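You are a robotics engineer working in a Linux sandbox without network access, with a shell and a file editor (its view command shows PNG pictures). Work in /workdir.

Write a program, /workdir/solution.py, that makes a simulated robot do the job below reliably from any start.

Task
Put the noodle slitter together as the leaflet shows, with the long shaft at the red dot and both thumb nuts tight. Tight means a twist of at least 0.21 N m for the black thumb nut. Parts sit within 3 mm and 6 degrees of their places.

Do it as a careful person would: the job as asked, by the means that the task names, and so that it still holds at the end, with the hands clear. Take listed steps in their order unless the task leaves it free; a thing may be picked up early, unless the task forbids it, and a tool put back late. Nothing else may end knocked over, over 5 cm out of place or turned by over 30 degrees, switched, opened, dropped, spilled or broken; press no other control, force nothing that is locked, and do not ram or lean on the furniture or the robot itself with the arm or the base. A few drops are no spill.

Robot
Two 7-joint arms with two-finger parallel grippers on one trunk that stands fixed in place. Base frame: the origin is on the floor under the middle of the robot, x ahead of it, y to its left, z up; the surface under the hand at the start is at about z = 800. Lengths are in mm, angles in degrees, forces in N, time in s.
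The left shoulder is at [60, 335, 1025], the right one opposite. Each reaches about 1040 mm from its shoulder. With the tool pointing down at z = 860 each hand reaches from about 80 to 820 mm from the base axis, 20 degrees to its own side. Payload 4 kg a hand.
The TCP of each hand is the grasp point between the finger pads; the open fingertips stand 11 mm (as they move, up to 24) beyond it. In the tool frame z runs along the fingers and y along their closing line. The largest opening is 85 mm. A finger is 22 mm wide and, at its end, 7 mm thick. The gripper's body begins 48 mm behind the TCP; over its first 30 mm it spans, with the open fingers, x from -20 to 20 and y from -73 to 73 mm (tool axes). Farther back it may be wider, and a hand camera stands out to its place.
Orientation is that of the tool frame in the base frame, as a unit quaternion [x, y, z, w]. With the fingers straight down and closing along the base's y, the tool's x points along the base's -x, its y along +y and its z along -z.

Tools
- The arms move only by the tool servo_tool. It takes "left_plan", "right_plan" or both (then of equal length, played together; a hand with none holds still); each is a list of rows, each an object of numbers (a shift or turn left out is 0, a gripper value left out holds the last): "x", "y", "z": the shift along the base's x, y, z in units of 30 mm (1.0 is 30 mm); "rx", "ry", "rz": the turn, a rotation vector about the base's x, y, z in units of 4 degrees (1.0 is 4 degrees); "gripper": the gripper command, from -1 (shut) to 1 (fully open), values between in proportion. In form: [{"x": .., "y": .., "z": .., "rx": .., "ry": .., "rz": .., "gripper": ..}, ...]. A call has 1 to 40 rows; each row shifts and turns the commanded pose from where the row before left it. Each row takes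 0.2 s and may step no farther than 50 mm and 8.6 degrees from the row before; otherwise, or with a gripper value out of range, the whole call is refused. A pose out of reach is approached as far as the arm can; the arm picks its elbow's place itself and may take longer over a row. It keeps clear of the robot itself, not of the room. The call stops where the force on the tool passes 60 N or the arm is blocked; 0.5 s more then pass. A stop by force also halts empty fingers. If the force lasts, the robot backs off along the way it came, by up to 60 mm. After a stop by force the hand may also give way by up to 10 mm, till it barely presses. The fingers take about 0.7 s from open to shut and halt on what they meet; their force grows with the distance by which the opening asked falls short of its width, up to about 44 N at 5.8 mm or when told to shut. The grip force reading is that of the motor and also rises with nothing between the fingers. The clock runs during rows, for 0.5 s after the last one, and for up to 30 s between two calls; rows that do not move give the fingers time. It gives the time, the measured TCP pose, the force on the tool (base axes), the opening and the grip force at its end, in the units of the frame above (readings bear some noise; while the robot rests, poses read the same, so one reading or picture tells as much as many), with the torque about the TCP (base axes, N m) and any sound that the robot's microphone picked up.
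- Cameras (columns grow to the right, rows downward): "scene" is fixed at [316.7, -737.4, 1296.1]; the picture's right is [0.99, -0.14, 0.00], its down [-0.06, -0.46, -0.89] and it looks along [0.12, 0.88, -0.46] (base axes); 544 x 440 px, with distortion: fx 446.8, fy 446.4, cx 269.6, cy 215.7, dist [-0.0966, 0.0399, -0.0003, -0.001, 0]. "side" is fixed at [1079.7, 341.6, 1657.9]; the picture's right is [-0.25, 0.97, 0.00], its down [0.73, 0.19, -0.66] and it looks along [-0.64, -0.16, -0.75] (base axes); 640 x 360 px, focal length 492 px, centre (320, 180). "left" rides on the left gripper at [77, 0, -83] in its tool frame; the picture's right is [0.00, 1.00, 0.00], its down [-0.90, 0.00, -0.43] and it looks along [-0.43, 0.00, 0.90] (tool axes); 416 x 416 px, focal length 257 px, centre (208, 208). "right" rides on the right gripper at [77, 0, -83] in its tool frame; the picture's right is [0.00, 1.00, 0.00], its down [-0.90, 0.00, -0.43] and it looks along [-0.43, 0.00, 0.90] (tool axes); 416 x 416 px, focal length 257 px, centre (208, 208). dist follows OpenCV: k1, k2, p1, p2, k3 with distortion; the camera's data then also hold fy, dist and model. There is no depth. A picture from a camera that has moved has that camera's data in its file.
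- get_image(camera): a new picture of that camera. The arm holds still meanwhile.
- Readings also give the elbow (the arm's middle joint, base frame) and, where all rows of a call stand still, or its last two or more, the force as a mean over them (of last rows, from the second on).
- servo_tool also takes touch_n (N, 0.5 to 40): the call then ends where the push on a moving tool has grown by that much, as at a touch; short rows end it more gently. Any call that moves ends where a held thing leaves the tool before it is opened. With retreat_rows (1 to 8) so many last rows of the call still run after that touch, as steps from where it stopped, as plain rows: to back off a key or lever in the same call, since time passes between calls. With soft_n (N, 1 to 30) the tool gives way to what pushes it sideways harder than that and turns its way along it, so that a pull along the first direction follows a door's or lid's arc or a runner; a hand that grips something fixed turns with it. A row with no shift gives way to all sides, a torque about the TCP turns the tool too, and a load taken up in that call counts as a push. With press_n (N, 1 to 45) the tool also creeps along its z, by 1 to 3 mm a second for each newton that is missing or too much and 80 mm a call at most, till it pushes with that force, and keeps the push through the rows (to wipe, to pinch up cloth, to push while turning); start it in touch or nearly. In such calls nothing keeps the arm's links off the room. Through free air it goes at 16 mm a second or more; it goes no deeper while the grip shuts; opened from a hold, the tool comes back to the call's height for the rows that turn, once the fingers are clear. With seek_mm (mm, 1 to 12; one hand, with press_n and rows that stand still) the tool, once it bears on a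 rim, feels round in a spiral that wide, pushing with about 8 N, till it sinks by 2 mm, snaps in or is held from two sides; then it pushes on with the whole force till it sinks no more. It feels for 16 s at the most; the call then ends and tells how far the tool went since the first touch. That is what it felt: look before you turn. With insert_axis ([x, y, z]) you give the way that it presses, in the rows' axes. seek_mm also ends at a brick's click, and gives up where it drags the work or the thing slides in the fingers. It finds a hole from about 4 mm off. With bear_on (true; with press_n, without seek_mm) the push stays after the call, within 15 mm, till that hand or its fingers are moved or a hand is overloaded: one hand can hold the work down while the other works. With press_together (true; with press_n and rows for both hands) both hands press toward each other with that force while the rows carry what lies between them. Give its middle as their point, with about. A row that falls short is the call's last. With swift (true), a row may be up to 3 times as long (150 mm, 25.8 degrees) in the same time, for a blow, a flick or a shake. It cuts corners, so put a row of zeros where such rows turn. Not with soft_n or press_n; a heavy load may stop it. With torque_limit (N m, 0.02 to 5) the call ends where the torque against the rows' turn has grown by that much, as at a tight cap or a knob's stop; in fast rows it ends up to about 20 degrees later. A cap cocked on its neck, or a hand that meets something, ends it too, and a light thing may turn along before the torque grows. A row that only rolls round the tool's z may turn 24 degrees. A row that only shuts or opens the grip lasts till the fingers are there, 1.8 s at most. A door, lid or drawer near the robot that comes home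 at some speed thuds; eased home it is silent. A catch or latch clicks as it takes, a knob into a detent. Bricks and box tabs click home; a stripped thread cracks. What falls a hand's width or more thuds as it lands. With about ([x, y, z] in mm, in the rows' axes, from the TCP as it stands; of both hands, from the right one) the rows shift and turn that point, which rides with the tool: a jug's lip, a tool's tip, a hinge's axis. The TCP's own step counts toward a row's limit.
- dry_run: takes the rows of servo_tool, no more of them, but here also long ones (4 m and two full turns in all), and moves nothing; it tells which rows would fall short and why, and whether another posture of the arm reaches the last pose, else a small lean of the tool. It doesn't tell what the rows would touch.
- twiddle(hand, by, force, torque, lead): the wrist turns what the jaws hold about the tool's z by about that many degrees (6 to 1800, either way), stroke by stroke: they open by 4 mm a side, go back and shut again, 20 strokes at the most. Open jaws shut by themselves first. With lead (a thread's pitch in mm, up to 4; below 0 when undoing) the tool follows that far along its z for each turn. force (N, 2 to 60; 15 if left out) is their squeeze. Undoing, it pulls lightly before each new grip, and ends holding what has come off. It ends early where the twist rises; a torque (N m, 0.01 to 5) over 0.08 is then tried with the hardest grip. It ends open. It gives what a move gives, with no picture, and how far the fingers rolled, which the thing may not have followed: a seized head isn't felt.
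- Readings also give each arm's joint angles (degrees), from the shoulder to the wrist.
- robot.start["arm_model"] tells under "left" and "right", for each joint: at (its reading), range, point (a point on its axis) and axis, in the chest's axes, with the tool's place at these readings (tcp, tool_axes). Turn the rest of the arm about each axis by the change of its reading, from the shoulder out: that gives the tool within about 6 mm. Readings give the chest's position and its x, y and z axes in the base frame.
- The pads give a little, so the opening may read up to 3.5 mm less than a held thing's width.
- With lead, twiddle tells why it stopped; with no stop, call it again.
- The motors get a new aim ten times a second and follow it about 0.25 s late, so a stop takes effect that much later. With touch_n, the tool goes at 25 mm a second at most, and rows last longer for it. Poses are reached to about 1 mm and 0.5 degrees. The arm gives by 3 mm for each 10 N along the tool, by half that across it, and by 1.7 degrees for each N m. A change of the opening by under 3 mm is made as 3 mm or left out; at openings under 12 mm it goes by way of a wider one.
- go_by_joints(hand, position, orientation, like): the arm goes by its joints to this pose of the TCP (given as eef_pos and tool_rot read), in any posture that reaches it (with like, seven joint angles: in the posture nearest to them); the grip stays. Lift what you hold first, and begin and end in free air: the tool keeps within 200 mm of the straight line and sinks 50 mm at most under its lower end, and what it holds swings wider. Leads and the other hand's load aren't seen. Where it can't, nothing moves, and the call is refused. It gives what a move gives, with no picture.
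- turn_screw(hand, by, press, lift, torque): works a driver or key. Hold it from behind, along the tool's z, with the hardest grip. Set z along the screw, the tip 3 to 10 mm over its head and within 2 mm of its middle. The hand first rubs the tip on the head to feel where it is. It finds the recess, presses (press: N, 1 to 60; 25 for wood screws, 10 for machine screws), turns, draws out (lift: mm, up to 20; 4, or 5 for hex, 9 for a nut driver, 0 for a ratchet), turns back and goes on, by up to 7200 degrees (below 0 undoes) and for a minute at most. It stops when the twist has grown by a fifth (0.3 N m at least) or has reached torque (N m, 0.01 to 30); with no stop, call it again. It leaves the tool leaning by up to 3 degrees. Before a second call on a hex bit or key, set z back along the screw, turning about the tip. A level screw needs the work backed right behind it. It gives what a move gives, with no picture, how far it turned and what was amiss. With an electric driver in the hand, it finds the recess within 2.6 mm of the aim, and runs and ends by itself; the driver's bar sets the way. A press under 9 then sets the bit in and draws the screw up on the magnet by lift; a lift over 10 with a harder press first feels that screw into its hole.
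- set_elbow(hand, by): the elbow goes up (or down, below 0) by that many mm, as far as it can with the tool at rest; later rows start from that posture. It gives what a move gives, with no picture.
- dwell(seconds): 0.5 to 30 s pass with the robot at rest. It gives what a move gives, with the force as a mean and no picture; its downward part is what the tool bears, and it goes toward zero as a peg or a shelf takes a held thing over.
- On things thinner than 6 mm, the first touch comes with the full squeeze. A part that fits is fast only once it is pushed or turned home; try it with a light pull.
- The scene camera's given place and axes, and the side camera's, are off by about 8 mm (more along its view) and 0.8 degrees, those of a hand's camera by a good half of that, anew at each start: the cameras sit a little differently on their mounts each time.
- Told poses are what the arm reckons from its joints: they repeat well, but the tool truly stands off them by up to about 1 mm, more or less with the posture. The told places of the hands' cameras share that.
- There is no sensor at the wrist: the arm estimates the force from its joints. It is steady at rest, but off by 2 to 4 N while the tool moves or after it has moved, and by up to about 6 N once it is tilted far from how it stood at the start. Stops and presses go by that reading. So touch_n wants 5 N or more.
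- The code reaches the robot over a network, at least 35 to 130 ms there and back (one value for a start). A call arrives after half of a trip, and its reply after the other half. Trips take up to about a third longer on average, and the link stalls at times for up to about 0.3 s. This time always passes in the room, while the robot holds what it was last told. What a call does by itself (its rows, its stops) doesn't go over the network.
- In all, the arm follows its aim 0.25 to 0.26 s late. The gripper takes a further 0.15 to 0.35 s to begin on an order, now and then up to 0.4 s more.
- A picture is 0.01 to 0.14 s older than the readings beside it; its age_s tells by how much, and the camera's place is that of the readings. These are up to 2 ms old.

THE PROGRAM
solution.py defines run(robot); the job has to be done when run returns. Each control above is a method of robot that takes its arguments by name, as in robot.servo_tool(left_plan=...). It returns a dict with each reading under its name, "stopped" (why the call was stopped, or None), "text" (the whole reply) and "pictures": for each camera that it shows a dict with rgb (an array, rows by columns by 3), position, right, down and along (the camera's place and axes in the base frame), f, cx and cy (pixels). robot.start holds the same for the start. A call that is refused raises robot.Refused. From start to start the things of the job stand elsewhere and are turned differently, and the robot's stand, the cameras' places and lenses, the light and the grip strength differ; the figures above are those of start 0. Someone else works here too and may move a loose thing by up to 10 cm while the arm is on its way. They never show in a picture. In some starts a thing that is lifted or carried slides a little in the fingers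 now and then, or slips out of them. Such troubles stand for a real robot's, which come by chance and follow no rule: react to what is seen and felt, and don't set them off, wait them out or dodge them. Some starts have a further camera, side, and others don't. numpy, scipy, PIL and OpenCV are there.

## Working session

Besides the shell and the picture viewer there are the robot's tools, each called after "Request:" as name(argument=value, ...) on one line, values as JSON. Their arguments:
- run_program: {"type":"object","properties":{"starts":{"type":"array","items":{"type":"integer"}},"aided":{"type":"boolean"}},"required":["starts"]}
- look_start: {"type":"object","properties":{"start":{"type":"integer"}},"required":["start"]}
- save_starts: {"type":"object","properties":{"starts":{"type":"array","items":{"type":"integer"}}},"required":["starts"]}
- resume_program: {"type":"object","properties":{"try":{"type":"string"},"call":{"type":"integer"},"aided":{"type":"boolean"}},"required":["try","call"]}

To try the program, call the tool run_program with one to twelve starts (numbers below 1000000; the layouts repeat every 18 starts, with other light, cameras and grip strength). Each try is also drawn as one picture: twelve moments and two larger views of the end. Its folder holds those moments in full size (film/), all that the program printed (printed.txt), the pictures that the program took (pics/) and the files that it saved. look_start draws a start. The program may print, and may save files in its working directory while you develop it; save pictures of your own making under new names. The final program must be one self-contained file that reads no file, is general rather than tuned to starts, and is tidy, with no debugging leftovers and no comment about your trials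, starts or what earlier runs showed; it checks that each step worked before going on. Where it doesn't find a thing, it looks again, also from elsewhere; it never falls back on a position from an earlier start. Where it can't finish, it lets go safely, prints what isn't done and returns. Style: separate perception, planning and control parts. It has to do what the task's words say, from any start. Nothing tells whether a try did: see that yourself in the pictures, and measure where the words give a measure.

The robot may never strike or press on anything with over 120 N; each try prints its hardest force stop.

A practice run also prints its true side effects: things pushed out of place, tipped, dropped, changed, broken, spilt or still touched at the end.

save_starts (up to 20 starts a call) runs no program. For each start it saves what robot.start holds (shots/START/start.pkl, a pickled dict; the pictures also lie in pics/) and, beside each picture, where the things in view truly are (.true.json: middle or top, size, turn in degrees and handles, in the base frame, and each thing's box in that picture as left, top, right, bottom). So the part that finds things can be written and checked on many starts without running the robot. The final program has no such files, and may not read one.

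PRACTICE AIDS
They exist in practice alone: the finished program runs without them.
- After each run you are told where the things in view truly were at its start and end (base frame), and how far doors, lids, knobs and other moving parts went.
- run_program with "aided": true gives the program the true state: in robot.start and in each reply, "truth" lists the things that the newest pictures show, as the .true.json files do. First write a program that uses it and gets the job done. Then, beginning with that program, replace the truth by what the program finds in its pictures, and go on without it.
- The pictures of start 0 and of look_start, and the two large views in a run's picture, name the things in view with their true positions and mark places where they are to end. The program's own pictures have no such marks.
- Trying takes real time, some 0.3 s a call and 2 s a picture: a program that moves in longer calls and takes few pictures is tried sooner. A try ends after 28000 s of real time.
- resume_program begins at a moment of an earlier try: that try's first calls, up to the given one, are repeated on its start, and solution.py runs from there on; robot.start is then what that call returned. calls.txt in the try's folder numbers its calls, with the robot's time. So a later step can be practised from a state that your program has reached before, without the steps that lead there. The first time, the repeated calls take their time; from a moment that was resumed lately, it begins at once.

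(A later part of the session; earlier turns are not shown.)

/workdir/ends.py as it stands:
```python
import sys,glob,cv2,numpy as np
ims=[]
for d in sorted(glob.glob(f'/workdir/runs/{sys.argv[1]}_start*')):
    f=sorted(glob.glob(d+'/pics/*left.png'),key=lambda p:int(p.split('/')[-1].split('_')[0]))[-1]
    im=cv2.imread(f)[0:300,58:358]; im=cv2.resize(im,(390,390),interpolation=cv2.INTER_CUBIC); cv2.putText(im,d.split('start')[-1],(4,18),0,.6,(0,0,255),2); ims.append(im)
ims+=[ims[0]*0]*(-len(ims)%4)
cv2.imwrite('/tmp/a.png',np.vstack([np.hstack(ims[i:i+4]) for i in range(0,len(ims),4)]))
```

```bash
cd /workdir && sed -n 420,830p src/c_see.py
```

```text
def refine_mount(mount, views, bodies, rise):
    """Fits the mount and the bodies on the table to all views, the table being `rise` higher than thought."""
    scale = np.r_[MOUNT_LEEWAY, np.tile([10, 10, 0.2], len(bodies))]
    tall = [body for body in bodies if body.kind in ("frame", "rack")]
    for reach in (2, 1.5, 1, 1, 1):
        normal, pull = np.diag(1 / scale ** 2), -np.r_[mount, np.zeros(3 * len(bodies))] / scale ** 2
        for k, body in enumerate(bodies):
            columns = np.r_[0:6, 6 + 3 * k:9 + 3 * k]
            for view in views:
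                equations = edge_equations(body, view, tall, reach)
                if equations:
                    offset, weight, by_pose, by_mount = equations
                    slopes = np.c_[by_mount, by_pose[:, [0, 1, 5]]]
                    normal[np.ix_(columns, columns)] += slopes.T @ (slopes * weight[:, None])
                    pull[columns] += slopes.T @ ((offset - rise * by_pose[:, 2]) * weight)
        step = np.linalg.solve(normal, pull)
        mount = mount + step[:6]
        for view in views:
            view.remount(mount)
        for body, (x, y, yaw) in zip(bodies, step[6:].reshape(-1, 3)):
            shift_body(body, np.array([x, y, rise, 0, 0, yaw]))
        rise = 0.0
    return mount


# ---- Fallen parts ---------------------------------------------------------------------

COLOURS = {"spacer": [BLUE], "gear": [RED], "bush": [YELLOW, DARK], "nut": [DARK]}
RESTING_TILTS = {"ring": (0, 90), "spacer": (0, 90), "gear": (0, 90), "bush": (0, 66, 90, 180), "nut": (0, 37, 90, 180),
                 "plate": (0,), "short shaft": (0, 90), "long shaft": (0, 90), "crank": (11, 151)}
LEANING_TILTS = {"ring": range(0, 91, 15), "spacer": range(0, 91, 15), "gear": range(0, 91, 15),
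                 "bush": range(0, 181, 22), "nut": range(0, 181, 22), "plate": (0, 8, 16), "crank": (0, 25),
                 "short shaft": (30, 50, 65, 75, 83, 90), "long shaft": (30, 50, 65, 75, 83, 90)}


def fallen_turns(kind, tilts):
    """Attitudes with these tilts toward all sides, close enough together for a search."""
    step = 15 if kind in DISCS else 5
    counts = [max(1, round(360 * np.sin(np.radians(tilt)) / step)) if kind in (*DISCS, *TIPS) else 360 // step
              for tilt in tilts]
    angles = [(0, tilt, yaw) for tilt, count in zip(tilts, counts) for yaw in np.arange(count) * 360 / count]
    if kind == "crank":
        angles += [(roll, 0, yaw) for roll in (90, -90) for yaw in range(0, 360, step)]
    return Rotation.from_euler("xyz", angles, degrees=True)


def about_middle(kind, middle, rot):
    return Body(kind, middle - rot.apply((0, 0, HEIGHT[kind] / 2)), rot)


def reversed_end(body):
    return about_middle(body.kind, body.middle, body.rot * Rotation.from_euler("x", np.pi))


def stray_candidates(kind, turns, heights, views, near, table):
    """For each attitude the place near this one at which the part fits all views best; the best ones first."""
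    radius, steps = 55 + HEIGHT[kind] / 4, np.arange(-1, 1, 0.025)
    plans = [Plan([view], near - radius - 90, near + radius + 90, table + 12, 1.25) for view in views]
    for plan in plans:
        plan.edges = cv2.GaussianBlur(plan.edges, (0, 0), 1.0)
    tints = [0.4 * sum(plan.band(colour, 0, WIDTH[kind] / 2) for colour in COLOURS.get(kind, [])[:1]) for plan in plans]
    shifts = np.stack(np.meshgrid(radius * steps, radius * steps, heights), -1).reshape(len(steps), -1, 3)
    found = []
    for rot in turns:
        body = about_middle(kind, np.r_[near[:2], 0], rot)
        body.pos[2] += table - body.hull()[:, 2].min()
        middles, score = body.middle + shifts, -0.001 * shifts[..., 2]
        for view, plan, tint in zip(views, plans, tints):
            cells = (onto_level(middles, view.eye, plan.z)[..., :2] - plan.low) / plan.cell
            score = score + view.sample(plan.likeness(body, view.eye) + tint, cells) / len(views)
        best = np.unravel_index(score.argmax(), score.shape)
        found.append((score[best], about_middle(kind, middles[best], rot)))
    return [body for _, body in sorted(found, key=lambda pair: -pair[0])]


def colour_match(body, views):
    """How well the body's outline agrees with the patch of its colour, from 0 to 1."""
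    both = either = 1e-6
    for view in views:
        shadow, patch = view.shadow(body.pieces()), view.colours[..., COLOURS[body.kind]].sum(2).clip(0, 1)
        window = cv2.dilate(shadow, np.ones((15, 15), np.uint8)) * view.clear
        both += (np.minimum(shadow, patch) * window).sum()
        either += (np.maximum(shadow, patch) * window).sum()
    return float(both / either)


def streak_match(shaft, views):
    """How much streakier than its surroundings the shaft's round part is, and its foot than its other end."""
    length, axis = HEIGHT[shaft.kind], shaft.rot.apply(UP)
    along, across = np.meshgrid(np.arange(-7, length + 7.1, 2.0), np.arange(-10.5, 10.6, 1.0))
    beyond, aside = np.maximum(-along, along - length), np.abs(across)
    weights = (beyond < 0) * (aside < 6) * np.where(along > 108, 0.5, 1.0) - ((beyond > 2) | (aside > 7))
    ends = (beyond < -2) * (beyond > -20) * (aside < 4) * np.sign(length / 2 - along)
    strip = 0
    for view in views:
        side = np.cross(axis, shaft.middle - view.eye)
        pixels = view.project(shaft.pos + along[..., None] * axis + across[..., None] * side / np.linalg.norm(side))
        strip = strip + view.sample(view.clear, pixels) * (view.sample(view.streaks, pixels) - 0.35) / len(views)
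    return tuple(2.5 * float((strip * mask).sum() / np.abs(mask).sum()) for mask in (weights, ends))


def fit_streaks(shaft, views, leeway):
    """Moves a shaft onto the band of its reflections, its smooth square end first; tells how well it matches."""
    scale = np.diag(leeway)[:, np.flatnonzero(leeway)] * 0.7

    def moved(values):
        shift, turn = (scale @ values).reshape(2, 3)
        return about_middle(shaft.kind, shaft.middle + shift, Rotation.from_rotvec(turn, degrees=True) * shaft.rot)

    simplex = np.vstack([np.full(scale.shape[1], -0.5), np.eye(scale.shape[1])])
    best = moved(minimize(lambda values: -streak_match(moved(values), views)[0], simplex[0], method="Nelder-Mead",
                          options={"initial_simplex": simplex, "xatol": 0.1, "fatol": 1e-3}).x)
    score, foot_first = streak_match(best, views)
    if shaft.kind == "long shaft" and foot_first < 0:
        best = reversed_end(best)
    shaft.pos, shaft.rot = best.pos, best.rot
    return score


def fit_standing(shaft, views, leeway, others):
    """Like fit, for a shaft that stands on the table: its sides mirror the table, so its top may be all that shows."""
    whole = fit(shaft, views, leeway, others)
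    return max(whole, np.mean([find_tip(TIPS[shaft.kind], shaft.top, view, 2.5)[1] for view in views]))


def face_radius(middle, view):
    """The radius of the end face of a standing shaft, less the glare that makes a bright face look larger."""
    radii, rays = np.arange(3.0, 5.4, 0.05), np.array([heading(angle) for angle in range(0, 360, 10)])
    tones = view.sample(view.tone, view.project(middle + radii[:, None, None] * rays)).mean(2)
    edges = radii[np.abs(np.gradient(tones, axis=0)).argmax(0)]
    return np.median(edges.reshape(2, -1).mean(0)) - 0.45 * (tones[0].mean() - 5)


def on_its_head(shaft, views):
    """Whether close views show the standing short shaft with its foot, which has the larger end face, on top."""
    end = Body("round tip", shaft.top)
    fit(end, views, (1, 1, 1, 0, 0, 0), reaches=(2, 1.5, 1, 1))
    return np.median([face_radius(end.pos, view) for view in views]) > 4.33


def fit_stray(part, views, bare, leeway, others):
    """Moves a fallen part to where the views show it, and tells how well they match; `bare` leave out other parts."""
    if part.kind in TIPS:
        return fit_streaks(part, bare, leeway) if part.tilt > 1 else fit_standing(part, views, leeway, others)
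    if part.kind == "gear":
        find_turn(part, views[0], others)
    score = fit(part, views, leeway, others)
    return (score + colour_match(part, bare)) / 2 if part.kind in COLOURS else score


# ---- The scene ------------------------------------------------------------------------

TURNS = {"gear": np.arange(-TOOTH_PITCH / 2, TOOTH_PITCH / 2, 2.0), "crank": np.arange(-60, 61, 3.0)}
LEAST_MATCH, FRAME_MATCH = 0.3, 0.42
EXPECTED_MATCH, SURE_MATCH = 0.38, 0.54
STRAY_MATCH, PLAIN_MATCH = 0.4, 0.64


class Scene:
    """What is known of the table and the things on it."""

    def __init__(self, table):
        self.table = table
        self.outline = self.frame = self.rack = None
        self.leaflet = np.zeros((0, 3))
        self.background = 0.0
        self.frame_yaws = []
        self.loose = []
        self.built = []
        self.tried = []

    def on_frame(self, part):
        return part.out_of(self.frame.pos, self.frame.rot)

    def bodies(self):
        return [body for body in (self.frame, self.rack) if body] + self.loose + list(map(self.on_frame, self.built))

    def obstacles(self, but=None):
        return np.vstack([self.leaflet] + [body.hull() for body in self.bodies() if body is not but])

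    def taken(self, place, margin):
        """Whether a known thing stands within the margin of this place."""
        return bool((np.linalg.norm(self.obstacles()[:, :2] - place[:2], axis=1) < margin).any())

    def take_stock(self, views):
        """Finds all things anew."""
        if self.outline is None:
            self.outline = find_table(views, self.table)
        plans = {kind: Plan(views, WORK_LOW, WORK_HIGH, self.table + HEIGHT[kind], 2.0).keep_to(self.outline)
                 for kind in ("ring", "nut", "rack")}
        plans.update(dict.fromkeys(("frame", "plate", "spacer", "gear"), plans["ring"]), bush=plans["nut"])
        self.loose = []
        self.frame = self.find_ended(views, plans["frame"], "frame", RED_DOT, self.frame)
        if not self.frame:
            raise Trouble("the frame is not in sight")
        self.steady_frame()
        self.rack = self.find_ended(views, plans["rack"], "rack", KNOB_IN_RACK, self.rack)
        built = [part.kind for part in self.built]
        if self.rack:
            racked = [Body(kind, np.array(place)).out_of(self.rack.pos, self.rack.rot)
                      for kind, place in RACK_PLACES.items() if kind not in built]
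            self.loose = [part for part in racked if fit(part, views, IN_RACK, racked + [self.rack]) > LEAST_MATCH]
        if "plate" not in built:
            self.add_best(views, find_oblong(plans["plate"], "plate"), 1)
        for kind in DISCS:
            self.add_best(views, find_discs(plans[kind], kind), COUNT[kind] - built.count(kind))

    def add_best(self, views, candidates, count):
        known = self.bodies()
        for body, _ in candidates:
            body.pos[2] = self.table
        rated = [(score + fit(body, views, ON_TABLE, known), body) for body, score in candidates
                 if not self.taken(body.pos, 9) and score > 0.45]
        rated.sort(key=lambda pair: -pair[0])
        self.loose += [body for rating, body in rated[:count] if rating > 0.9]

    def find_ended(self, views, plan, kind, red_mark, before):
        """The frame or the rack, turned the way that it was before, or else the way that its red mark shows."""
        candidates = [(before.copy(), 0.45)] if before else []
        for body, score in find_oblong(plan, kind):
            ways = [Body(kind, np.r_[body.pos[:2], self.table], turned(body.yaw + turn)) for turn in (0, 180)]
            candidates.append((max(ways, key=lambda way: colour_at(views, way.at(red_mark), RED)
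                                   + bool(before and abs(wrap(way.yaw - before.yaw)) < 60)), score))
        rated = [(0.78, before)] + [(score + fit(body, views, ON_TABLE), body) for body, score in candidates]
        return max(rated, key=lambda pair: pair[0])[1]

    def steady_frame(self):
        """Gives the frame the median of its last measured yaws, as far as they agree with the newest."""
        yaw = self.frame.yaw
        self.frame_yaws = [old for old in self.frame_yaws[-8:] if abs(wrap(old - yaw)) < 1.5] + [yaw]
        self.frame.rot = turned(yaw + np.median(wrap(np.array(self.frame_yaws) - yaw)))

    def refit_frame(self, view, in_front):
        """Fits the frame to a close view, past a thing in front; tells whether it is still about where it was."""
        before = self.frame.copy()
        if fit(self.frame, [view], ON_TABLE, self.bodies() + [in_front]) < FRAME_MATCH:
            self.frame = before
            return False
        self.steady_frame()
        return True

    def trim_frame(self, view, in_front):
        """Like refit_frame, for a view that shows too little of the frame to tell its yaw."""
        others = self.bodies() + [in_front]
        return fit(self.frame, [view], (1, 1, 0, 0, 0, 0), others, reaches=(1.5, 1.5, 1, 1)) > LEAST_MATCH

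    def find_built(self, place, view, least):
        """The part that the view shows at or above this place on the frame, in the frame's axes, or None."""
        others = self.bodies()
        if place.kind in TIPS:
            shaft = self.on_frame(place)
            tip_match = find_tip(TIPS[place.kind], shaft.top, view, 2.5)[1]
            return place if min(tip_match, fit(shaft, [view], (1, 1, 1, 1, 1, 0), others)) > 0.8 * least else None
        rated = []
        heights = {"nut": (0, 6, 12), "plate": (0, 9, 18, 27)}.get(place.kind, (0, 12))
        for height in heights:
            part = self.on_frame(Body(place.kind, place.pos + height * UP, place.rot))
            if part.kind in TURNS:
                find_turn(part, view, others)
            score = fit(part, [view], (1, 1, 2, 1, 1, 5), others)
            seen = part.into(self.frame.pos, self.frame.rot)
            if score > least and span(seen.pos, place.pos) < 4 and -5 < seen.pos[2] - place.pos[2] < heights[-1] + 4:
                rated.append((score + 0.15 * (height == 0), seen))
        return max(rated, key=lambda pair: pair[0])[1] if rated else None

    def lacking(self):
        """The kinds of which fewer parts are known than the leaflet needs."""
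        known = [part.kind for part in self.loose + self.built]
        return [kind for kind, count in COUNT.items() for _ in range(count - known.count(kind))]

    def clutter(self, views):
        """A plan of the table, and on it how much the views show that belongs to none of the known things."""
        known = [piece for body in self.bodies() for piece in body.pieces()] + [self.leaflet]
        plan = Plan([view.without(known) for view in views], WORK_LOW, WORK_HIGH, self.table + 6, 2.0)
        inside = cv2.erode(plan.keep_to(self.outline, 10).seen.astype(np.uint8), np.ones((3, 3), np.uint8))
        return plan, cv2.GaussianBlur((np.linalg.norm(plan.edges, axis=2) + plan.colours.max(2)) * inside, (0, 0), 5)

    def note_background(self, views):
        self.background = cv2.dilate(self.clutter(views)[1], np.ones((5, 5), np.uint8))

    def unexplained(self, views):
        """Places at which something unknown has come to lie, the plainest first."""
        plan, clutter = self.clutter(views)
        return [place for place, _ in plan.peaks(clutter - self.background, 0.1, 70)]

    def find_stray(self, kind, views, near):
        """The match and the part of this kind that best fits close to `near`, on the table or on other things."""
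        others = self.bodies()
        bare = [view.without([piece for body in self.loose for piece in body.pieces()]) for view in views]
        searches = [(RESTING_TILTS[kind], [0.0], (3, 3, 0, 0, 0, 5), 0.08)]
        if self.taken(near, 60 + HEIGHT[kind] / 2):
            searches.append((LEANING_TILTS[kind], np.arange(0, 30, 3.0), (3, 3, 3, 5, 5, 5), 0.0))
        rated = [(0.0, None)]
        for tilts, heights, leeway, bonus in searches:
            found = stray_candidates(kind, fallen_turns(kind, tilts), heights, bare, near, self.table)
            kinds_of_rest = list({round(body.tilt): body for body in reversed(found)}.values())
            for body in dict.fromkeys(found[:8] + kinds_of_rest):
                score = fit_stray(body, views, bare, leeway, others)
                if self.has_room(body) and (bonus or self.props(body)):
                    rated.append((score + bonus, body))
            if max(score for score, _ in rated) > PLAIN_MATCH:
                break
        return max(rated, key=lambda pair: pair[0])

    def has_room(self, part):
        """Whether the part keeps out of the table and of the known things."""
        layers = part.hull(), (part.hull() + part.middle) / 2
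        return (layers[0][:, 2].min() > self.table - 3 and not any(
            other.holds(layer).mean() > most for other in self.bodies() for layer, most in zip(layers, (0.1, 0.3))))

    def props(self, part):
        """Whether a known thing is close enough to the part to hold it up."""
        return KDTree(self.obstacles()).query(part.hull())[0].min() < 8

    def in_rack(self, part):
        return part.kind in RACK_PLACES and part.hull()[:, 2].min() > self.table + 4

    def rack_hangs(self, view, height, held):
        """Whether the view shows the rack lifted by about this height rather than on the table."""
        others = [body for body in self.bodies() if body is not self.rack] + [held]
        racks = [Body("rack", self.rack.pos + z * UP, self.rack.rot) for z in (0, height)]
        standing, hanging = (fit(rack, [view], (2, 2, 1, 1, 1, 2), others) for rack in racks)
        return hanging > standing + 0.05

    def refit_loose(self, part, view):
        """Fits a loose part to a close view; tells whether it is still about where it was."""
        others = self.bodies()
        if part.kind in DISCS:
            plan = Plan([view], part.pos - 70, part.pos + 70, part.top[2], 0.8)
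            near = [body for body, _ in find_discs(plan, part.kind, 0.35) if span(body.pos, part.pos) < 20]
            if not near:
                return False
            part.pos = np.r_[near[0].pos[:2], self.table]
            if part.kind == "gear":
                find_turn(part, view, others)
        elif self.in_rack(part):
            placed = [(body, body.into(self.rack.pos, self.rack.rot)) for body in self.loose if self.in_rack(body)]
            if fit(self.rack, [view], ON_TABLE, others) < LEAST_MATCH:
                return False
            for body, place in placed:
                moved = place.out_of(self.rack.pos, self.rack.rot)
                body.pos, body.rot = moved.pos, moved.rot
            return fit(part, [view], IN_RACK, others, reaches=(2, 1.5, 1, 1)) > LEAST_MATCH
        return (fit_standing if part.kind in TIPS else fit)(part, [view], ON_TABLE, others) > LEAST_MATCH


def find_load(held, view, yaw):
    """How a thing sits in fingers that close across `yaw`; `held` is how it was taken up."""
    spin = 3.0 if held.kind in ("gear", "crank") else 0.0

    def fitted(rise, leeway, reaches):
        body = Body(held.kind, held.pos + rise * UP, held.rot)
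        if body.kind == "gear":
            find_turn(body, view, [])
        return fit(body, [view], leeway, yaw=yaw, reaches=reaches + (3, 2, 1.5, 1, 1)), body

    firm_match, firm = fitted(0, (0, 0.5, 0.1 * (held.kind == "gear"), 0, 0, spin), (4,))
    rises = (0, 2, 4, -2, -4) if held.kind == "gear" else (0,)
    slid_match, slid = max((fitted(rise, (0.3, 0.5, 2.0, 0.2, 2.0, spin), () if rise else (8, 6, 4)) for rise in rises),
                           key=lambda pair: pair[0])
    if max(firm_match, slid_match) < LEAST_MATCH:
        raise Trouble(f"the {held.kind} does not sit well in the fingers")
    moved = not -1.8 < slid.pos[2] - firm.pos[2] < 3.0 or slid.tilt > firm.tilt + 5
    return slid if moved and slid_match > firm_match + 0.1 else firm


def find_tip(kind, near, view, within):
    """The top of a shaft or stud, looked for within a distance of `near`, and how well it matches."""
    plan = Plan([view], near - within - 12, near + within + 12, near[2], 0.4)
    rows, columns = np.indices(plan.seen.shape)
    plan.seen &= np.linalg.norm(plan.places(np.dstack([columns, rows])) - near[:2], axis=2) < within
    candidates = []
    for yaw in np.arange(0, 90, 6.0) if kind == "square tip" else [0.0]:
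        points, directions = Body(kind, near, turned(yaw)).edges(view.eye, 0.4)
        flat = onto_level(points, view.eye, near[2]) - near
        level = np.abs(directions[:, 2]) < 0.5
        score = plan.outline([(flat[level], directions[level])])
        candidates += [(value, Body(kind, place, turned(yaw))) for place, value in plan.peaks(score, 0.02, 2.0)[:3]]
    tips = [tip for _, tip in sorted(candidates, key=lambda pair: -pair[0])[:5]]
    rated = [(fit(tip, [view], (1, 1, 0, 0, 0, 5), reaches=(1.2, 1, 1)), tip) for tip in tips]
    score, tip = max(rated, key=lambda pair: pair[0], default=(0.0, None))
    if tip and kind == "square tip":
        tip.rot = turned(square_yaw(tip.pos, 3.6, view))
        score = fit(tip, [view], (1, 1, 0, 0, 0, 1), reaches=(1, 1))
    return tip, score


def square_yaw(middle, radius, view):
    """The turn of a level square, from the way that edges run within the radius of its middle."""
    xs, ys = np.meshgrid(*[np.arange(-radius - 1, radius + 1.1, 0.25)] * 2)
    patch = view.sample(view.tone, view.project(middle + np.dstack([xs, ys, 0 * xs]))).sum(2)
    gy, gx = np.gradient(patch)
    slope = (gx + 1j * gy)[np.hypot(xs, ys) < radius]
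    return float(np.degrees(np.angle((slope ** 4 / (np.abs(slope) + 1e-9)).sum())) / 4)


def find_turn(body, view, others):
    """Turns a gear or the crank about its axis till it matches the picture best."""
    start, others = body.rot, [other for other in others if other is not body]

    def rating(turn):
        return fit(Body(body.kind, body.pos, start * turned(turn)), [view], (1, 1, 0, 0, 0, 1), others,
                   reaches=(2, 1.5, 1))

    body.rot = start * turned(max(TURNS[body.kind], key=rating))
```

```bash
cd /workdir && cat src/d_plan.py
```

```text
# ======================================================================================
# Planning
# ======================================================================================

SHOULDERS = {"left": np.array([60.0, 335.0, 1025.0]), "right": np.array([60.0, -335.0, 1025.0])}
UPPER_ARM, FOREARM, WRIST_BACK = 421.0, 314.0, 309.5
WRIST_REACH, LEAST_REACH, LEAST_SPAN = 715.0, 233.0, 190.0
WRIST_LANE = (-520.0, 700.0)
HOVER, PALM_ROOM, BOX_MARGIN = 60.0, 43.0, 15.0
STUD_REACH, FRAME_SLIDE = 682.0, 40.0
LEANS = (-56.0, 36.0)
CARRYING, CROSSING, ABOVE_CRANK = 35.0, 160.0, 210.0
TIP_LEVEL = {"ring": 3.0, "spacer": 3.0, "gear": 3.0, "bush": 11.5, "nut": 5.0, "plate": 2.5,
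             "short shaft": 60.0, "long shaft": 68.0, "crank": 7.0}


def leaflet_steps():
    """The parts in the leaflet's order, each at its place in the frame's axes."""
    short, long = SOCKET_X["short shaft"], SOCKET_X["long shaft"]
    steps = [("short shaft", short, BASE_TOP), ("long shaft", long, BASE_TOP)]
    for level in range(5):
        on_long, on_short = ("ring", "spacer") if level % 2 else ("spacer", "ring")
        z = SOCKET_TOP + level * STACK_PITCH
        steps += [(on_long, long, z), (on_short, short, z)]
    steps += [("gear", x, SOCKET_TOP + 5 * STACK_PITCH) for x in (short, long)]
    steps += [("plate", 0.0, SHOULDER_TOP)]
    steps += [("bush", x, BUSH_LEVEL) for x in (short, long)]
    steps += [("nut", x, PLATE_TOP) for x in POST_X]
    steps += [("crank", long, CRANK_LEVEL)]
    return [Body(kind, np.array([x, 0.0, z]), turned(-90 if kind == "crank" else 0)) for kind, x, z in steps]


def sits_right(part, place):
    return part.pos[2] < place.pos[2] + 4.5 and (part.kind != "crank" or abs(wrap(part.yaw - place.yaw)) < 3)


def alike(part, other):
    return part.kind == other.kind and span(part.pos, other.pos) < 8 and abs(part.tilt - other.tilt) < 5


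def as_built(part, place):
    """The part at its place, turned as it was seen if it is a gear."""
    return Body(place.kind, place.pos, turned(part.yaw) if part.kind == "gear" else place.rot)


@dataclass
class Pose:
    """A place of the TCP, with the tool's yaw and lean."""
    pos: np.ndarray
    yaw: float
    lean: float = 0.0

    @property
    def rot(self):
        return attitude(self.yaw, self.lean)

    def shifted(self, shift):
        return Pose(self.pos + shift, self.yaw, self.lean)

    def raised(self, height):
        return self.shifted(height * UP)

    def toward(self, other, share):
        return Pose(*(a + share * (b - a) for a, b in
                      ((self.pos, other.pos), (self.yaw, other.yaw), (self.lean, other.lean))))

    def steps_to(self, other, pace):
        """Evenly spaced poses up to the other one, each within one row of the last."""
        turn = np.hypot(other.yaw - self.yaw, other.lean - self.lean)
        count = int(max(1, np.ceil(np.linalg.norm(other.pos - self.pos) / pace), np.ceil(turn / 7.0)))
        return [self.toward(other, (k + 1) / count) for k in range(count)]


def wrist_turn(side, pose):
    """How far the last joint stands from the middle of its range."""
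    return wrap(pose.yaw - bearing(pose.pos - SHOULDERS[side]) - 180)


def unwound(side, pose):
    """The same pose, its yaw counted the way that the last joint gets there."""
    return Pose(pose.pos, bearing(pose.pos - SHOULDERS[side]) + 180 + wrist_turn(side, pose), pose.lean)


def wrist_place(side, pose):
    return pose.pos - pose.rot.apply([0, 0, WRIST_BACK]) - SHOULDERS[side]


def wrist_angles(side, pose):
    """The roll, bend and roll of the three wrist joints, with the elbow straight up."""
    wrist = wrist_place(side, pose)
    far = np.linalg.norm(wrist)
    slant = np.arccos(np.clip((FOREARM ** 2 + far ** 2 - UPPER_ARM ** 2) / (2 * FOREARM * far), -1, 1))
    forearm = attitude(bearing(wrist) + 180, np.degrees(slant - np.arcsin(wrist[2] / far)) - 90)
    first, bend, last = (forearm.inv() * pose.rot).as_euler("ZYZ", degrees=True)
    return wrap(first + 180), bend, wrap(last + 180)


def in_reach(side, pose):
    wrist = wrist_place(side, pose)
    across = bearing(wrist) * (1 if side == "right" else -1)
    if not (LEAST_REACH < np.linalg.norm(wrist) < WRIST_REACH and np.hypot(*wrist[:2]) > LEAST_SPAN and across < 68
            and WRIST_LANE[0] < wrist[1] + SHOULDERS[side][1] < WRIST_LANE[1]):
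        return False
    first, bend, last = wrist_angles(side, pose)
    return abs(first) < 110 and 12 < bend < 104 and max(abs(last), abs(wrist_turn(side, pose))) <= 155


def drawn_in(side, pose):
    """The pose, drawn toward the shoulder if it is too far away."""
    wrist = wrist_place(side, pose)
    excess = np.hypot(*wrist[:2]) - np.sqrt(max((WRIST_REACH - 1) ** 2 - wrist[2] ** 2, 0))
    return pose.shifted(-max(excess, 0) * heading(bearing(wrist)))


def easy_posture(side, way, table):
    """A high pose at this bearing from the shoulder, and the joint angles that reach it without twisting the arm."""
    place = np.r_[(SHOULDERS[side] + 400 * heading(way))[:2], table + 340]
    return Pose(place, way + 180), [-way if side == "left" else way, 15, 0, 80, 0, 85, 0]


def clearance(pose, boxes, obstacles):
    """The least distance from the boxes, which ride with the tool, to the obstacles; below 0 where they overlap."""
    near = obstacles[np.linalg.norm(obstacles[:, :2] - pose.pos[:2], axis=1) < 200 + 4 * abs(pose.lean)]
    if not len(near):
        return 100.0
    points = pose.rot.inv().apply(near - pose.pos)[:, None]
    gaps = np.maximum(boxes[:, 0] - points, points - boxes[:, 1])
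    return float((np.linalg.norm(np.maximum(gaps, 0), axis=2) + np.minimum(gaps.max(2), 0)).min())


def room_for(side, pose, boxes, obstacles):
    """The room that the boxes have on their way down to the pose; none at all if the arm does not reach it."""
    if not (in_reach(side, pose) and in_reach(side, pose.raised(HOVER))):
        return -np.inf
    return min(clearance(pose.raised(height), boxes, obstacles) for height in (0, HOVER / 2, HOVER))


def repeats(side, pose, scene):
    """How often the hand has already set to work in about this pose."""
    return sum(side == hand and span(pose.pos, other.pos) < 25 and abs(wrap(pose.yaw - other.yaw)) < 20
               and abs(pose.lean - other.lean) < 10 for hand, other in scene.tried)


def hang(rot, boxes):
    """How far the boxes, which ride with the tool, reach below the TCP."""
    down = rot.inv().apply(-UP)
    return float((boxes * down).max(1).sum(1).max())


def level_way(side, start, goal, height, pace):
    ends = [drawn_in(side, pose.raised(height - pose.pos[2])) for pose in (start, goal)]
    return ends[0].steps_to(ends[1], pace)


def by_way_of(side, start, way, goal, pace):
    """Poses that lead straight up or down onto the level way, along it, and from its end to the goal."""
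    onto = start.steps_to(start.raised(way[0].pos[2] - start.pos[2]), pace)
    off = goal.raised(way[-1].pos[2] - goal.pos[2]).steps_to(goal, pace)
    return [drawn_in(side, pose) for pose in onto + way + off[:-1]] + [goal]


def route(side, start, goal, boxes, scene, carrying):
    """Poses that lead to the goal above all things; a load is kept low for as long as nothing tall is near."""
    goal, obstacles = unwound(side, goal), scene.obstacles()
    floor = scene.table + max(hang(start.toward(goal, share).rot, boxes) for share in np.linspace(0, 1, 9))
    pace, poses = 30 if carrying else 45, []
    tall = obstacles[obstacles[:, 2] > scene.table + 20]
    if carrying and clearance(start.raised(floor + CARRYING - start.pos[2]), boxes, tall) > 50:
        way = level_way(side, start, goal, floor + CARRYING, pace)
        free = list(takewhile(lambda pose: clearance(pose, boxes, tall) > 50, way))
        if len(free) == len(way):
            return by_way_of(side, start, way, goal, 25)
        if free:
            poses, start = by_way_of(side, start, free, free[-1], 25)[:-1], free[-1]
    height = max(start.pos[2], goal.pos[2], floor + CROSSING)
    while height < scene.table + 340 and any(clearance(pose, boxes, obstacles) < 12
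                                             for pose in level_way(side, start, goal, height, pace)):
        height += 20
    return poses + by_way_of(side, start, level_way(side, start, goal, height, pace), goal, min(pace - 5, 30))


def grasp_pose(part, yaw, lean=0.0):
    """The tool's pose when its shut fingers hold the part."""
    tool = attitude(yaw, lean)
    tips = part.at((0, 0, TIP_LEVEL[part.kind] + 11 * abs(np.sin(np.radians(lean)))))
    return Pose(tips - tool.apply([0, 0, fingertip(WIDTH[part.kind])]), yaw, lean)


def grasp_opening(part):
    return WIDTH[part.kind] + 18


def grasp_yaws(part):
    if part.kind == "plate":
        return [part.yaw, part.yaw + 180]
    if part.kind == "crank":
        return [part.yaw + turn + skew for turn in (0, 180) for skew in (0, -12, 12)]
    if part.kind == "gear":
        return part.yaw + np.arange(TOOTH_PITCH / 2, 360, TOOTH_PITCH)
    return np.arange(0, 360, 15.0)


def grasp_merit(pose, room):
    """Rates a grasp by its room, of which the first millimetres count most, and by how upright it is."""
    return min(room, 15) + 2 * min(room, 4) - abs(pose.lean) / 4


def plan_grasp(side, part, scene, leans=(0.0,)):
    """The grasp that leaves the hand the most room, and that room; None if the arm has no grasp."""
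    obstacles, boxes = scene.obstacles(but=part), hand_boxes(grasp_opening(part))
    best = None
    for lean, yaw in product(leans, grasp_yaws(part)):
        pose = grasp_pose(part, yaw, lean)
        room = room_for(side, pose, boxes, obstacles)
        merit = grasp_merit(pose, room) - abs(wrist_turn(side, pose)) / 60 - 5 * repeats(side, pose, scene)
        if room > -BOX_MARGIN and (best is None or merit > best[0]):
            best = merit, pose, room
    return best and best[1:]


def tool_for(load, pos, yaw, tilt=0.0):
    """The tool's pose, at this yaw, that sets the held thing at pos, upright or tipped toward the yaw."""
    axis = load.rot.apply(UP)
    lean = wrap(float(np.degrees(np.arctan2(-axis[0], -axis[2]))) - tilt)
    return Pose(pos - attitude(yaw, lean).apply(load.pos), yaw, lean)


def box_round(body):
    hull = body.hull()
    return np.array([(hull.min(0), hull.max(0))])


def frame_yaw(side, frame):
    """The tool's yaw for work at the frame: the fingers close across it."""
    return min((frame.yaw, frame.yaw + 180), key=lambda yaw: abs(wrist_turn(side, Pose(frame.pos, yaw))))


def plan_slide(frame):
    """A grasp on the near post and the pose to draw it to, if the left arm can't turn a nut on the far one."""
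    posts = [frame.at((x, 0, STUD_TOP - PALM_ROOM + 4)) for x in POST_X]
    near, far = sorted(posts, key=lambda post: span(post, SHOULDERS["left"]))
    if span(far, SHOULDERS["left"]) < STUD_REACH:
        return None
    grasp = Pose(near, frame_yaw("left", frame))
    return grasp, grasp.shifted(FRAME_SLIDE * heading(bearing(near - far)))


def yaw_within_reach(side, pos, wanted):
    """The yaw nearest to the wanted one that leaves the last joint some way to go."""
    return wanted - wrist_turn(side, Pose(pos, wanted)) + float(np.clip(wrist_turn(side, Pose(pos, wanted)), -110, 110))


def bare_places(scene, near, side="left", apart=0.0):
    """Places on the table that this arm and the left one reach, spaced apart; the roomy and near ones first."""
    obstacles, outline, rated = scene.obstacles(), scene.outline.astype(np.float32), []
    bulk = np.where(obstacles[:, 2] > scene.table + 40, 70.0, 0.0)
    for x, y in product(np.arange(WORK_LOW[0], WORK_HIGH[0], 15.0), np.arange(WORK_LOW[1], WORK_HIGH[1], 15.0)):
        place = np.array([x, y, scene.table])
        if (cv2.pointPolygonTest(outline, (float(x), float(y)), True) > 90
                and all(260 < span(place, SHOULDERS[arm]) < 640 for arm in (side, "left"))):
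            room = (np.linalg.norm(obstacles[:, :2] - place[:2], axis=1) - bulk).min()
            rated.append((min(room, 65) - span(place, near) / 50, place))
    places = []
    for _, place in sorted(rated, key=lambda pair: -pair[0]):
        if len(places) < 60 and all(span(place, other) > apart for other in places):
            places.append(place)
    if not places:
        raise Trouble("there is no bare place on the table")
    return places


def resting_tilt(slant, slack=0.0):
    """The least tilt with which the tool can put down a load that is tipped by `slant` when the tool is upright."""
    return next(tilt for tilt in (0, 90, -90, 180) if LEANS[0] - slack <= wrap(slant - tilt) <= LEANS[1] + slack)


def plan_set_down(side, load, scene, near):
    """The pose that puts the load on a bare place, as upright as can be, and so that it can be turned further."""
    hand = np.vstack([hand_boxes(WIDTH[load.kind] + extra) for extra in (0, 16)])
    boxes, obstacles = np.vstack([hand, box_round(load)]), scene.obstacles()
    tilt = resting_tilt(tool_for(load, near, 0).lean, 4)
    for place in bare_places(scene, near, side, 35):
        rated = []
        for yaw in np.arange(0, 360, 15.0):
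            pose = tool_for(load, place, yaw, tilt)
            lowest = min(load.out_of(pose.pos, pose.rot).hull()[:, 2].min(), pose.pos[2] - hang(pose.rot, hand))
            pose = pose.raised(scene.table - lowest)
            room = -1 if repeats(side, pose, scene) else room_for(side, pose, boxes, obstacles)
            if abs(tilt) == 90 and room > 8:
                middle = np.r_[load.out_of(pose.pos, pose.rot).middle[:2], scene.table + 28]
                next_grasps = Pose(middle, yaw + 90 - tilt, LEANS[0]), Pose(middle, yaw - 90 - tilt, LEANS[1])
                room = min(room, max(room_for("left", grasp, hand, obstacles) for grasp in next_grasps))
            rated.append((min(room, 25) - abs(wrist_turn(side, pose)) / 30, room, pose))
        _, room, pose = max(rated, key=lambda entry: entry[0])
        if room > 8:
            return pose
    raise Trouble(f"there is no room to put the {load.kind} down")


def stands_right(part, table):
    """Whether a loose part stands on the table the way that it is to be fitted."""
    return part.tilt < (15 if part.kind == "crank" else 5) and part.hull()[:, 2].min() < table + 3


def holds(kind):
    """The places at which the fingers can take a fallen part, in its own axes, and its width there."""
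    if kind == "crank":
        return [((0, 0, 9), WIDTH[kind]), ((60, 0, 38), 18.4)]
    if kind in TIPS:
        return [((0, 0, z), WIDTH[kind]) for z in (62, 78, 46, 94, 32)]
    return [((0, 0, {"bush": 13.5, "nut": 10.5}.get(kind, HEIGHT[kind] / 2)), WIDTH[kind])]


def plan_righting(part, scene):
    """The arm, the grasp and the hold with which a fallen part can be turned as far upright as can be."""
    axis, hull, options = part.rot.apply(UP), part.hull(), []
    slight = part.tilt < (35 if part.kind in ("plate", "crank") else 6) or part.tilt > 174
    yaws = grasp_yaws(part) if slight else [bearing(axis), bearing(axis) + 180]
    for (hold, width), yaw, lean, off_middle, side in product(
            holds(part.kind), yaws, np.arange(LEANS[0], LEANS[1] + 1, 4.0), (0, 4, -4, 8, -8), SHOULDERS):
        place, (cos, sin, _) = part.at(hold), heading(lean)
        depth = min(4.0, (place[2] - hull[:, 2].min() - 1.5 - 11 * abs(sin) + off_middle * sin) / cos)
        if depth > 1:
            grasp = Pose(place - attitude(yaw, lean).apply([off_middle, 0, fingertip(width) - depth]), yaw, lean)
            slant = lean + np.degrees(np.arctan2(axis @ heading(yaw), axis[2]))
            tilt = resting_tilt(slant)
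            merit = (3 * min(depth, 11 - abs(off_middle)) - abs(off_middle) / 4 - abs(tilt) / 3 - 2 * (side != "left")
                     - max(abs(lean), abs(wrap(slant - tilt))) / 20 - abs(wrist_turn(side, grasp)) / 200
                     - span(place, part.middle) / 20 - 10 * repeats(side, grasp, scene))
            options.append((merit, side, grasp, hold, width))
    best, obstacles = (-np.inf, None), scene.obstacles(but=part)
    for merit, side, grasp, hold, width in sorted(options, key=lambda option: -option[0]):
        if merit + 10 < best[0]:
            break
        aside = np.linalg.norm(np.cross(hull - part.at(hold), axis), axis=1) > width / 2 + 2
        own = hull[aside & (part.kind == "crank")]
        room = room_for(side, grasp, hand_boxes(width + 14), np.vstack([obstacles, own]))
        if room > 0.5 and merit + min(room, 10) > best[0]:
            best = merit + min(room, 10), (side, grasp, hold, width)
    if not best[1]:
        raise Trouble(f"there is no way to take up the fallen {part.kind}")
    return best[1]


def viewpoints(near, table, lowest, obstacles):
    """The arm that best looks at a place from all round, and its poses for that, each as low as is safe."""
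    rounds = {side: [] for side in SHOULDERS}
    for side, turns in product(SHOULDERS, ((50, 90), (135,), (225,), (310, 270))):
        poses = [drawn_in(side, Pose(np.r_[near[:2], table + height] - (0.55 * height - 32) * heading(yaw), yaw))
                 for yaw in bearing(near - SHOULDERS[side]) + np.array(turns) for height in np.arange(lowest, 260, 30)]
        rounds[side] += [pose for pose in poses
                         if in_reach(side, pose) and clearance(pose, hand_boxes(85), obstacles) > 20][:1]
    side = max(rounds, key=lambda side: len(rounds[side]) - abs(span(near, SHOULDERS[side]) - 450) / 100
               + (side == "left"))
    return side, rounds[side]
```

```bash
cd /workdir && grep -E "STRAY crank|RIGHTING crank|SET DOWN crank|crank slipped" runs/*/log.txt | grep -v 029_start90 | cut -c1-220 | tail -40; cat x_flip.py; ls x_*.py
```

```text
runs/016_start34/log.txt:STRAY crank 139 [388.0, 422.0, 805.0] 0.52 (array([386.42, 437.12, 815.34]), 12, '')
runs/016_start35/log.txt:trouble crank the crank slipped out of the fingers
runs/016_start36/log.txt:STRAY crank 138 [372.0, -4.0, 806.0] 0.67 (array([367.03, -12.28, 810.67]), 90, '')
runs/017_start38/log.txt:STRAY crank 282 [562.0, 588.0, 860.0] views [276, 278, 280, 282] 0.00 None []
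runs/017_start38/log.txt:STRAY crank 291 [573.0, 539.0, 870.0] views [285, 287, 289, 291] 0.25 [544.03 486.15 810.79] tilt 90 to 13  [(90, 0.25), (100, 0.23)]
runs/017_start39/log.txt:STRAY crank 212 [484.0, 576.0, 861.0] views [204, 208, 210, 212] 0.00 None []
runs/017_start39/log.txt:STRAY crank 221 [488.0, 526.0, 871.0] views [215, 217, 219, 221] 0.00 None []
runs/017_start39/log.txt:STRAY crank 230 [570.0, 208.0, 806.0] views [224, 226, 228, 230] 0.74 [545.71 147.18 810.94] tilt 90 to 3  [(90, 0.74), (150, 0.28), (10, 0.24)]
runs/017_start39/log.txt:STRAY crank 239 [546.0, 147.0, 811.0] views [233, 235, 237, 239] 0.64 [545.94 146.66 810.94] tilt 90 to 3  [(90, 0.64), (150, 0.26), (10, 0.2), (20, 0.12)]
runs/017_start39/log.txt:STRAY crank 269 [546.0, 147.0, 811.0] views [261, 265, 267, 269] 0.72 [545.73 146.99 810.94] tilt 90 to 3  [(90, 0.72), (150, 0.29), (10, 0.18)]
runs/017_start39/log.txt:STRAY crank 278 [546.0, 147.0, 811.0] views [272, 274, 276, 278] 0.64 [545.97 146.77 810.94] tilt 90 to 3  [(90, 0.64), (10, 0.2), (150, 0.18), (20, 0.1)]
runs/017_start39/log.txt:STRAY crank 309 [546.0, 147.0, 811.0] views [301, 305, 307, 309] 0.73 [545.73 147.15 810.94] tilt 90 to 3  [(90, 0.73), (150, 0.3), (10, 0.18), (30, 0.17)]
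runs/017_start39/log.txt:STRAY crank 318 [546.0, 147.0, 811.0] views [312, 314, 316, 318] 0.65 [546.11 146.65 810.94] tilt 90 to 3  [(90, 0.65), (10, 0.2), (150, 0.19), (20, 0.14)]
runs/017_start39/log.txt:STRAY crank 350 [546.0, 147.0, 811.0] views [342, 346, 348, 350] 0.73 [545.62 147.09 810.94] tilt 90 to 3  [(90, 0.73), (150, 0.29), (10, 0.26), (30, 0.17)]
runs/017_start39/log.txt:STRAY crank 359 [546.0, 147.0, 811.0] views [353, 355, 357, 359] 0.61 [546.49 146.63 810.94] tilt 90 to 3  [(90, 0.61), (10, 0.2), (150, 0.18), (20, 0.12)]
runs/017_start39/log.txt:STRAY crank 390 [546.0, 147.0, 811.0] views [382, 386, 388, 390] 0.73 [545.52 147.03 810.94] tilt 90 to 3  [(90, 0.73), (150, 0.3), (10, 0.26)]
runs/017_start39/log.txt:STRAY crank 399 [546.0, 147.0, 811.0] views [393, 395, 397, 399] 0.64 [545.94 146.63 810.94] tilt 90 to 3  [(90, 0.64), (10, 0.2), (150, 0.19), (20, 0.11)]
runs/017_start39/log.txt:STRAY crank 429 [546.0, 147.0, 811.0] views [421, 425, 427, 429] 0.72 [545.81 147.08 810.94] tilt 90 to 3  [(90, 0.72), (150, 0.29), (10, 0.22)]
runs/017_start39/log.txt:STRAY crank 438 [546.0, 147.0, 811.0] views [432, 434, 436, 438] 0.62 [545.95 146.77 810.94] tilt 90 to 3  [(90, 0.62), (10, 0.21), (150, 0.19), (20, 0.12)]
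runs/018_start40/log.txt:STRAY crank 332 [248.0, 483.0, 806.0] views [324, 326, 328, 332] 0.52 [277.46 478.4  810.69] tilt 90 to -106  [(90, 0.52), (150, 0.35), (10, 0.28)]
runs/018_start40/log.txt:STRAY crank 390 [248.0, 483.0, 806.0] views [382, 384, 386, 390] 0.50 [250.05 468.47 810.69] tilt 90 to 68  [(90, 0.5), (10, 0.37), (150, 0.34)]
runs/018_start40/log.txt:STRAY crank 520 [248.0, 483.0, 806.0] views [514, 516, 518, 520] 0.52 [252.93 464.64 810.69] tilt 90 to 75  [(90, 0.52), (150, 0.33), (10, 0.31)]
runs/018_start41/log.txt:STRAY crank 240 [516.0, 427.0, 806.0] views [234, 236, 238, 240] 0.69 [536.22 459.24 811.55] tilt 90 to -81  [(90, 0.69), (10, 0.45), (20, 0.34), (150, 0.33)]
runs/018_start41/log.txt:STRAY crank 250 [536.0, 459.0, 812.0] views [244, 246, 248, 250] 0.54 [532.39 465.45 811.55] tilt 90 to -75  [(90, 0.54), (10, 0.34), (150, 0.31), (0, 0.26)]
runs/018_start41/log.txt:  RIGHTING crank tilt 90: ('left', Pose(pos=array([484.49, 413.25, 828.61]), yaw=105.34353094188502, lean=np.float64(32.0)), (60, 0, 38), 18.4)
runs/018_start41/log.txt:  #265 SET DOWN crank [489.5  508.97 811.55] tilt 90 lean 32
runs/018_start41/log.txt:STRAY crank 273 [489.0, 509.0, 812.0] views [267, 269, 271, 273] 0.74 [489.74 508.38 811.55] tilt 90 to 122  [(90, 0.74), (10, 0.32), (150, 0.32)]
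runs/018_start41/log.txt:STRAY crank 282 [490.0, 508.0, 812.0] views [276, 278, 280, 282] 0.63 [489.68 508.45 811.55] tilt 90 to 122  [(90, 0.63), (10, 0.26), (150, 0.24)]
runs/018_start41/log.txt:  RIGHTING crank tilt 90: ('left', Pose(pos=array([521.05, 571.97, 828.61]), yaw=301.5963045686251, lean=np.float64(32.0)), (60, 0, 38), 18.4)
runs/018_start41/log.txt:  #292 SET DOWN crank [494.84 499.38 811.7 ] tilt 1 lean -58
runs/018_start41/log.txt:STRAY crank 300 [495.0, 499.0, 812.0] views [294, 296, 298, 300] 0.75 [496.49 498.71 813.44] tilt 11 to -180  [(10, 0.75), (90, 0.51), (150, 0.35)]
runs/018_start41/log.txt:STRAY crank 309 [496.0, 499.0, 813.0] views [303, 305, 307, 309] 0.59 [496.31 498.53 813.44] tilt 11 to -179  [(10, 0.59), (90, 0.46), (150, 0.24)]
runs/018_start42/log.txt:STRAY crank 247 [688.0, 42.0, 806.0] views [241, 243, 245, 247] 0.52 [728.39  41.04 811.09] tilt 90 to 1  [(90, 0.52), (110, 0.48), (80, 0.42), (10, 0.34)]
runs/018_start42/log.txt:STRAY crank 256 [728.0, 41.0, 811.0] views [250, 252, 254, 256] 0.45 [726.38  40.4  811.09] tilt 90 to 5  [(90, 0.45), (100, 0.4), (10, 0.3), (150, 0.29)]
runs/018_start42/log.txt:STRAY crank 562 [688.0, 42.0, 806.0] views [556, 558, 560, 562] 0.52 [728.48  41.25 811.09] tilt 90 to 1  [(90, 0.52), (110, 0.47), (80, 0.41), (100, 0.35)]
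runs/018_start42/log.txt:STRAY crank 571 [728.0, 41.0, 811.0] views [565, 567, 569, 571] 0.46 [726.52  43.46 811.09] tilt 90 to 4  [(90, 0.46), (100, 0.37), (150, 0.31), (10, 0.3)]
runs/023_start53/log.txt:  #584 SET DOWN crank [420.7  379.96 811.23] tilt 0 lean 0
runs/023_start53/log.txt:  #635 SET DOWN crank [613.7  381.2  811.18] tilt 0 lean -0
runs/023_start53/log.txt:STRAY crank 683 [614.0, 381.0, 811.0] views [677, 679, 681, 683] 0.72 [611.74 380.09 813.04] tilt 11 to 31  [(10, 0.72), (90, 0.38), (150, 0.26)]
runs/023_start53/log.txt:STRAY crank 692 [612.0, 380.0, 813.0] views [686, 688, 690, 692] 0.61 [612.15 380.23 813.04] tilt 11 to 31  [(10, 0.61), (150, 0.23), (90, 0.2)]
def _assemble(self):
    self.fetch("short shaft")
    part = self.set_down(self.arm, self.arm.pos)
    self.scene.loose.remove(part)
    part = self.examine(part.middle, [part.kind])
    print("first", part.tilt)
    self.set_right(reversed_end(part) if part.tilt < 5 else part)
    print("righted")
    self.build(self.steps[0])
Fitter.assemble = _assemble
x_b.py
x_close.py
x_drop.py
x_drop2.py
x_flip.py
x_old.py
x_one.py
x_torque.py
```

```bash
cd /workdir && grep -E "twiddle" -A3 runs/029_start83/log.txt runs/029_start86/log.txt | cut -c1-420; python3 ends.py 029
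```

```text
runs/029_start83/log.txt:  #490 twiddle {'by': 1800, 'force': 15, 'torque': 0.35, 'lead': 1.25} pos [556.1, 22.0, 947.1] F [0.7, -1.0, -1.6] Tz -0.09 w 44.4 stop=  fingers rolled: 860.0 | strokes: 6
runs/029_start83/log.txt:  #491 twiddle {'by': 1800, 'force': 15, 'torque': 0.35, 'lead': 1.25} pos [556.1, 22.4, 946.8] F [0.9, -1.0, -1.1] Tz -0.1 w 44.4 stop=  fingers rolled: 890.0 | strokes: 6
runs/029_start83/log.txt:  #492 twiddle {'by': 1800, 'force': 15, 'torque': 0.35, 'lead': 1.25} pos [556.4, 21.8, 946.8] F [0.7, -0.8, -0.9] Tz -0.04 w 44.4 stop=the twist at the wrist rose to the torque asked for  fingers rolled: 424.0 | strokes: 5
runs/029_start83/log.txt-  #494 grip 0 -> 29.1 pos [556.1  22.  946.8]
runs/029_start83/log.txt-  SNUG [-0.17, 0.0, -0.01]
runs/029_start83/log.txt-  #496 grip 45 -> 45.2 pos [556.1  22.3 946.9]
--
runs/029_start83/log.txt:  #516 twiddle {'by': 1800, 'force': 15, 'torque': 0.35, 'lead': 1.25} pos [545.8, 171.7, 947.8] F [0.9, -0.5, -1.8] Tz -0.18 w 44.4 stop=  fingers rolled: 850.0 | strokes: 6
runs/029_start83/log.txt:  #517 twiddle {'by': 1800, 'force': 15, 'torque': 0.35, 'lead': 1.25} pos [546.1, 171.7, 947.5] F [2.3, -0.2, -3.3] Tz -0.09 w 44.4 stop=  fingers rolled: 720.0 | strokes: 5
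runs/029_start83/log.txt:  #518 twiddle {'by': 1800, 'force': 15, 'torque': 0.35, 'lead': 1.25} pos [545.3, 171.9, 947.5] F [0.7, -0.1, -3.6] Tz -0.11 w 44.4 stop=the twist at the wrist rose to the torque asked for  fingers rolled: 604.0 | strokes: 6
runs/029_start83/log.txt-  #520 grip 0 -> 29.1 pos [545.5 171.6 947.2]
runs/029_start83/log.txt-  SNUG [-0.05, -0.01, -0.09]
runs/029_start83/log.txt-  #522 grip 45 -> 45.2 pos [545.2 171.8 947.4]
--
runs/029_start86/log.txt:  #390 twiddle {'by': 1800, 'force': 15, 'torque': 0.35, 'lead': 1.25} pos [536.0, 203.1, 945.2] F [0.7, -1.2, 1.6] Tz -0.08 w 44.9 stop=  fingers rolled: 930.0 | strokes: 6
runs/029_start86/log.txt:  #391 twiddle {'by': 1800, 'force': 15, 'torque': 0.35, 'lead': 1.25} pos [536.4, 202.4, 943.3] F [-0.2, -0.4, 1.8] Tz 0.08 w 44.9 stop=  fingers rolled: 720.0 | strokes: 5
runs/029_start86/log.txt:  #392 twiddle {'by': 1800, 'force': 15, 'torque': 0.35, 'lead': 1.25} pos [536.1, 202.7, 942.5] F [0.2, -0.2, 2.0] Tz 0.03 w 45.2 stop=the twist at the wrist rose to the torque asked for  fingers rolled: 501.0 | strokes: 5
runs/029_start86/log.txt-  #394 grip 0 -> 28.7 pos [536.2 202.7 943. ]
runs/029_start86/log.txt-  SNUG [-0.01, 0.08, 0.02]
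runs/029_start86/log.txt-  #396 grip 46 -> 45.6 pos [535.9 202.8 942.6]
--
runs/029_start86/log.txt:  #416 twiddle {'by': 1800, 'force': 15, 'torque': 0.35, 'lead': 1.25} pos [387.9, 228.2, 944.9] F [1.0, -0.3, 1.9] Tz -0.03 w 44.9 stop=  fingers rolled: 960.0 | strokes: 6
runs/029_start86/log.txt:  #417 twiddle {'by': 1800, 'force': 15, 'torque': 0.35, 'lead': 1.25} pos [388.2, 228.0, 943.6] F [0.7, 0.4, 1.5] Tz -0.05 w 44.9 stop=  fingers rolled: 720.0 | strokes: 5
runs/029_start86/log.txt:  #418 twiddle {'by': 1800, 'force': 15, 'torque': 0.35, 'lead': 1.25} pos [388.1, 228.5, 943.1] F [1.5, 0.0, 0.0] Tz 0.13 w 44.4 stop=the twist at the wrist rose to the torque asked for  fingers rolled: 501.0 | strokes: 5
runs/029_start86/log.txt-  #420 grip 0 -> 28.7 pos [387.7 228.4 943. ]
runs/029_start86/log.txt-  SNUG [-0.05, 0.02, 0.13]
runs/029_start86/log.txt-  #422 grip 46 -> 45.6 pos [388.2 228.2 943.1]
```

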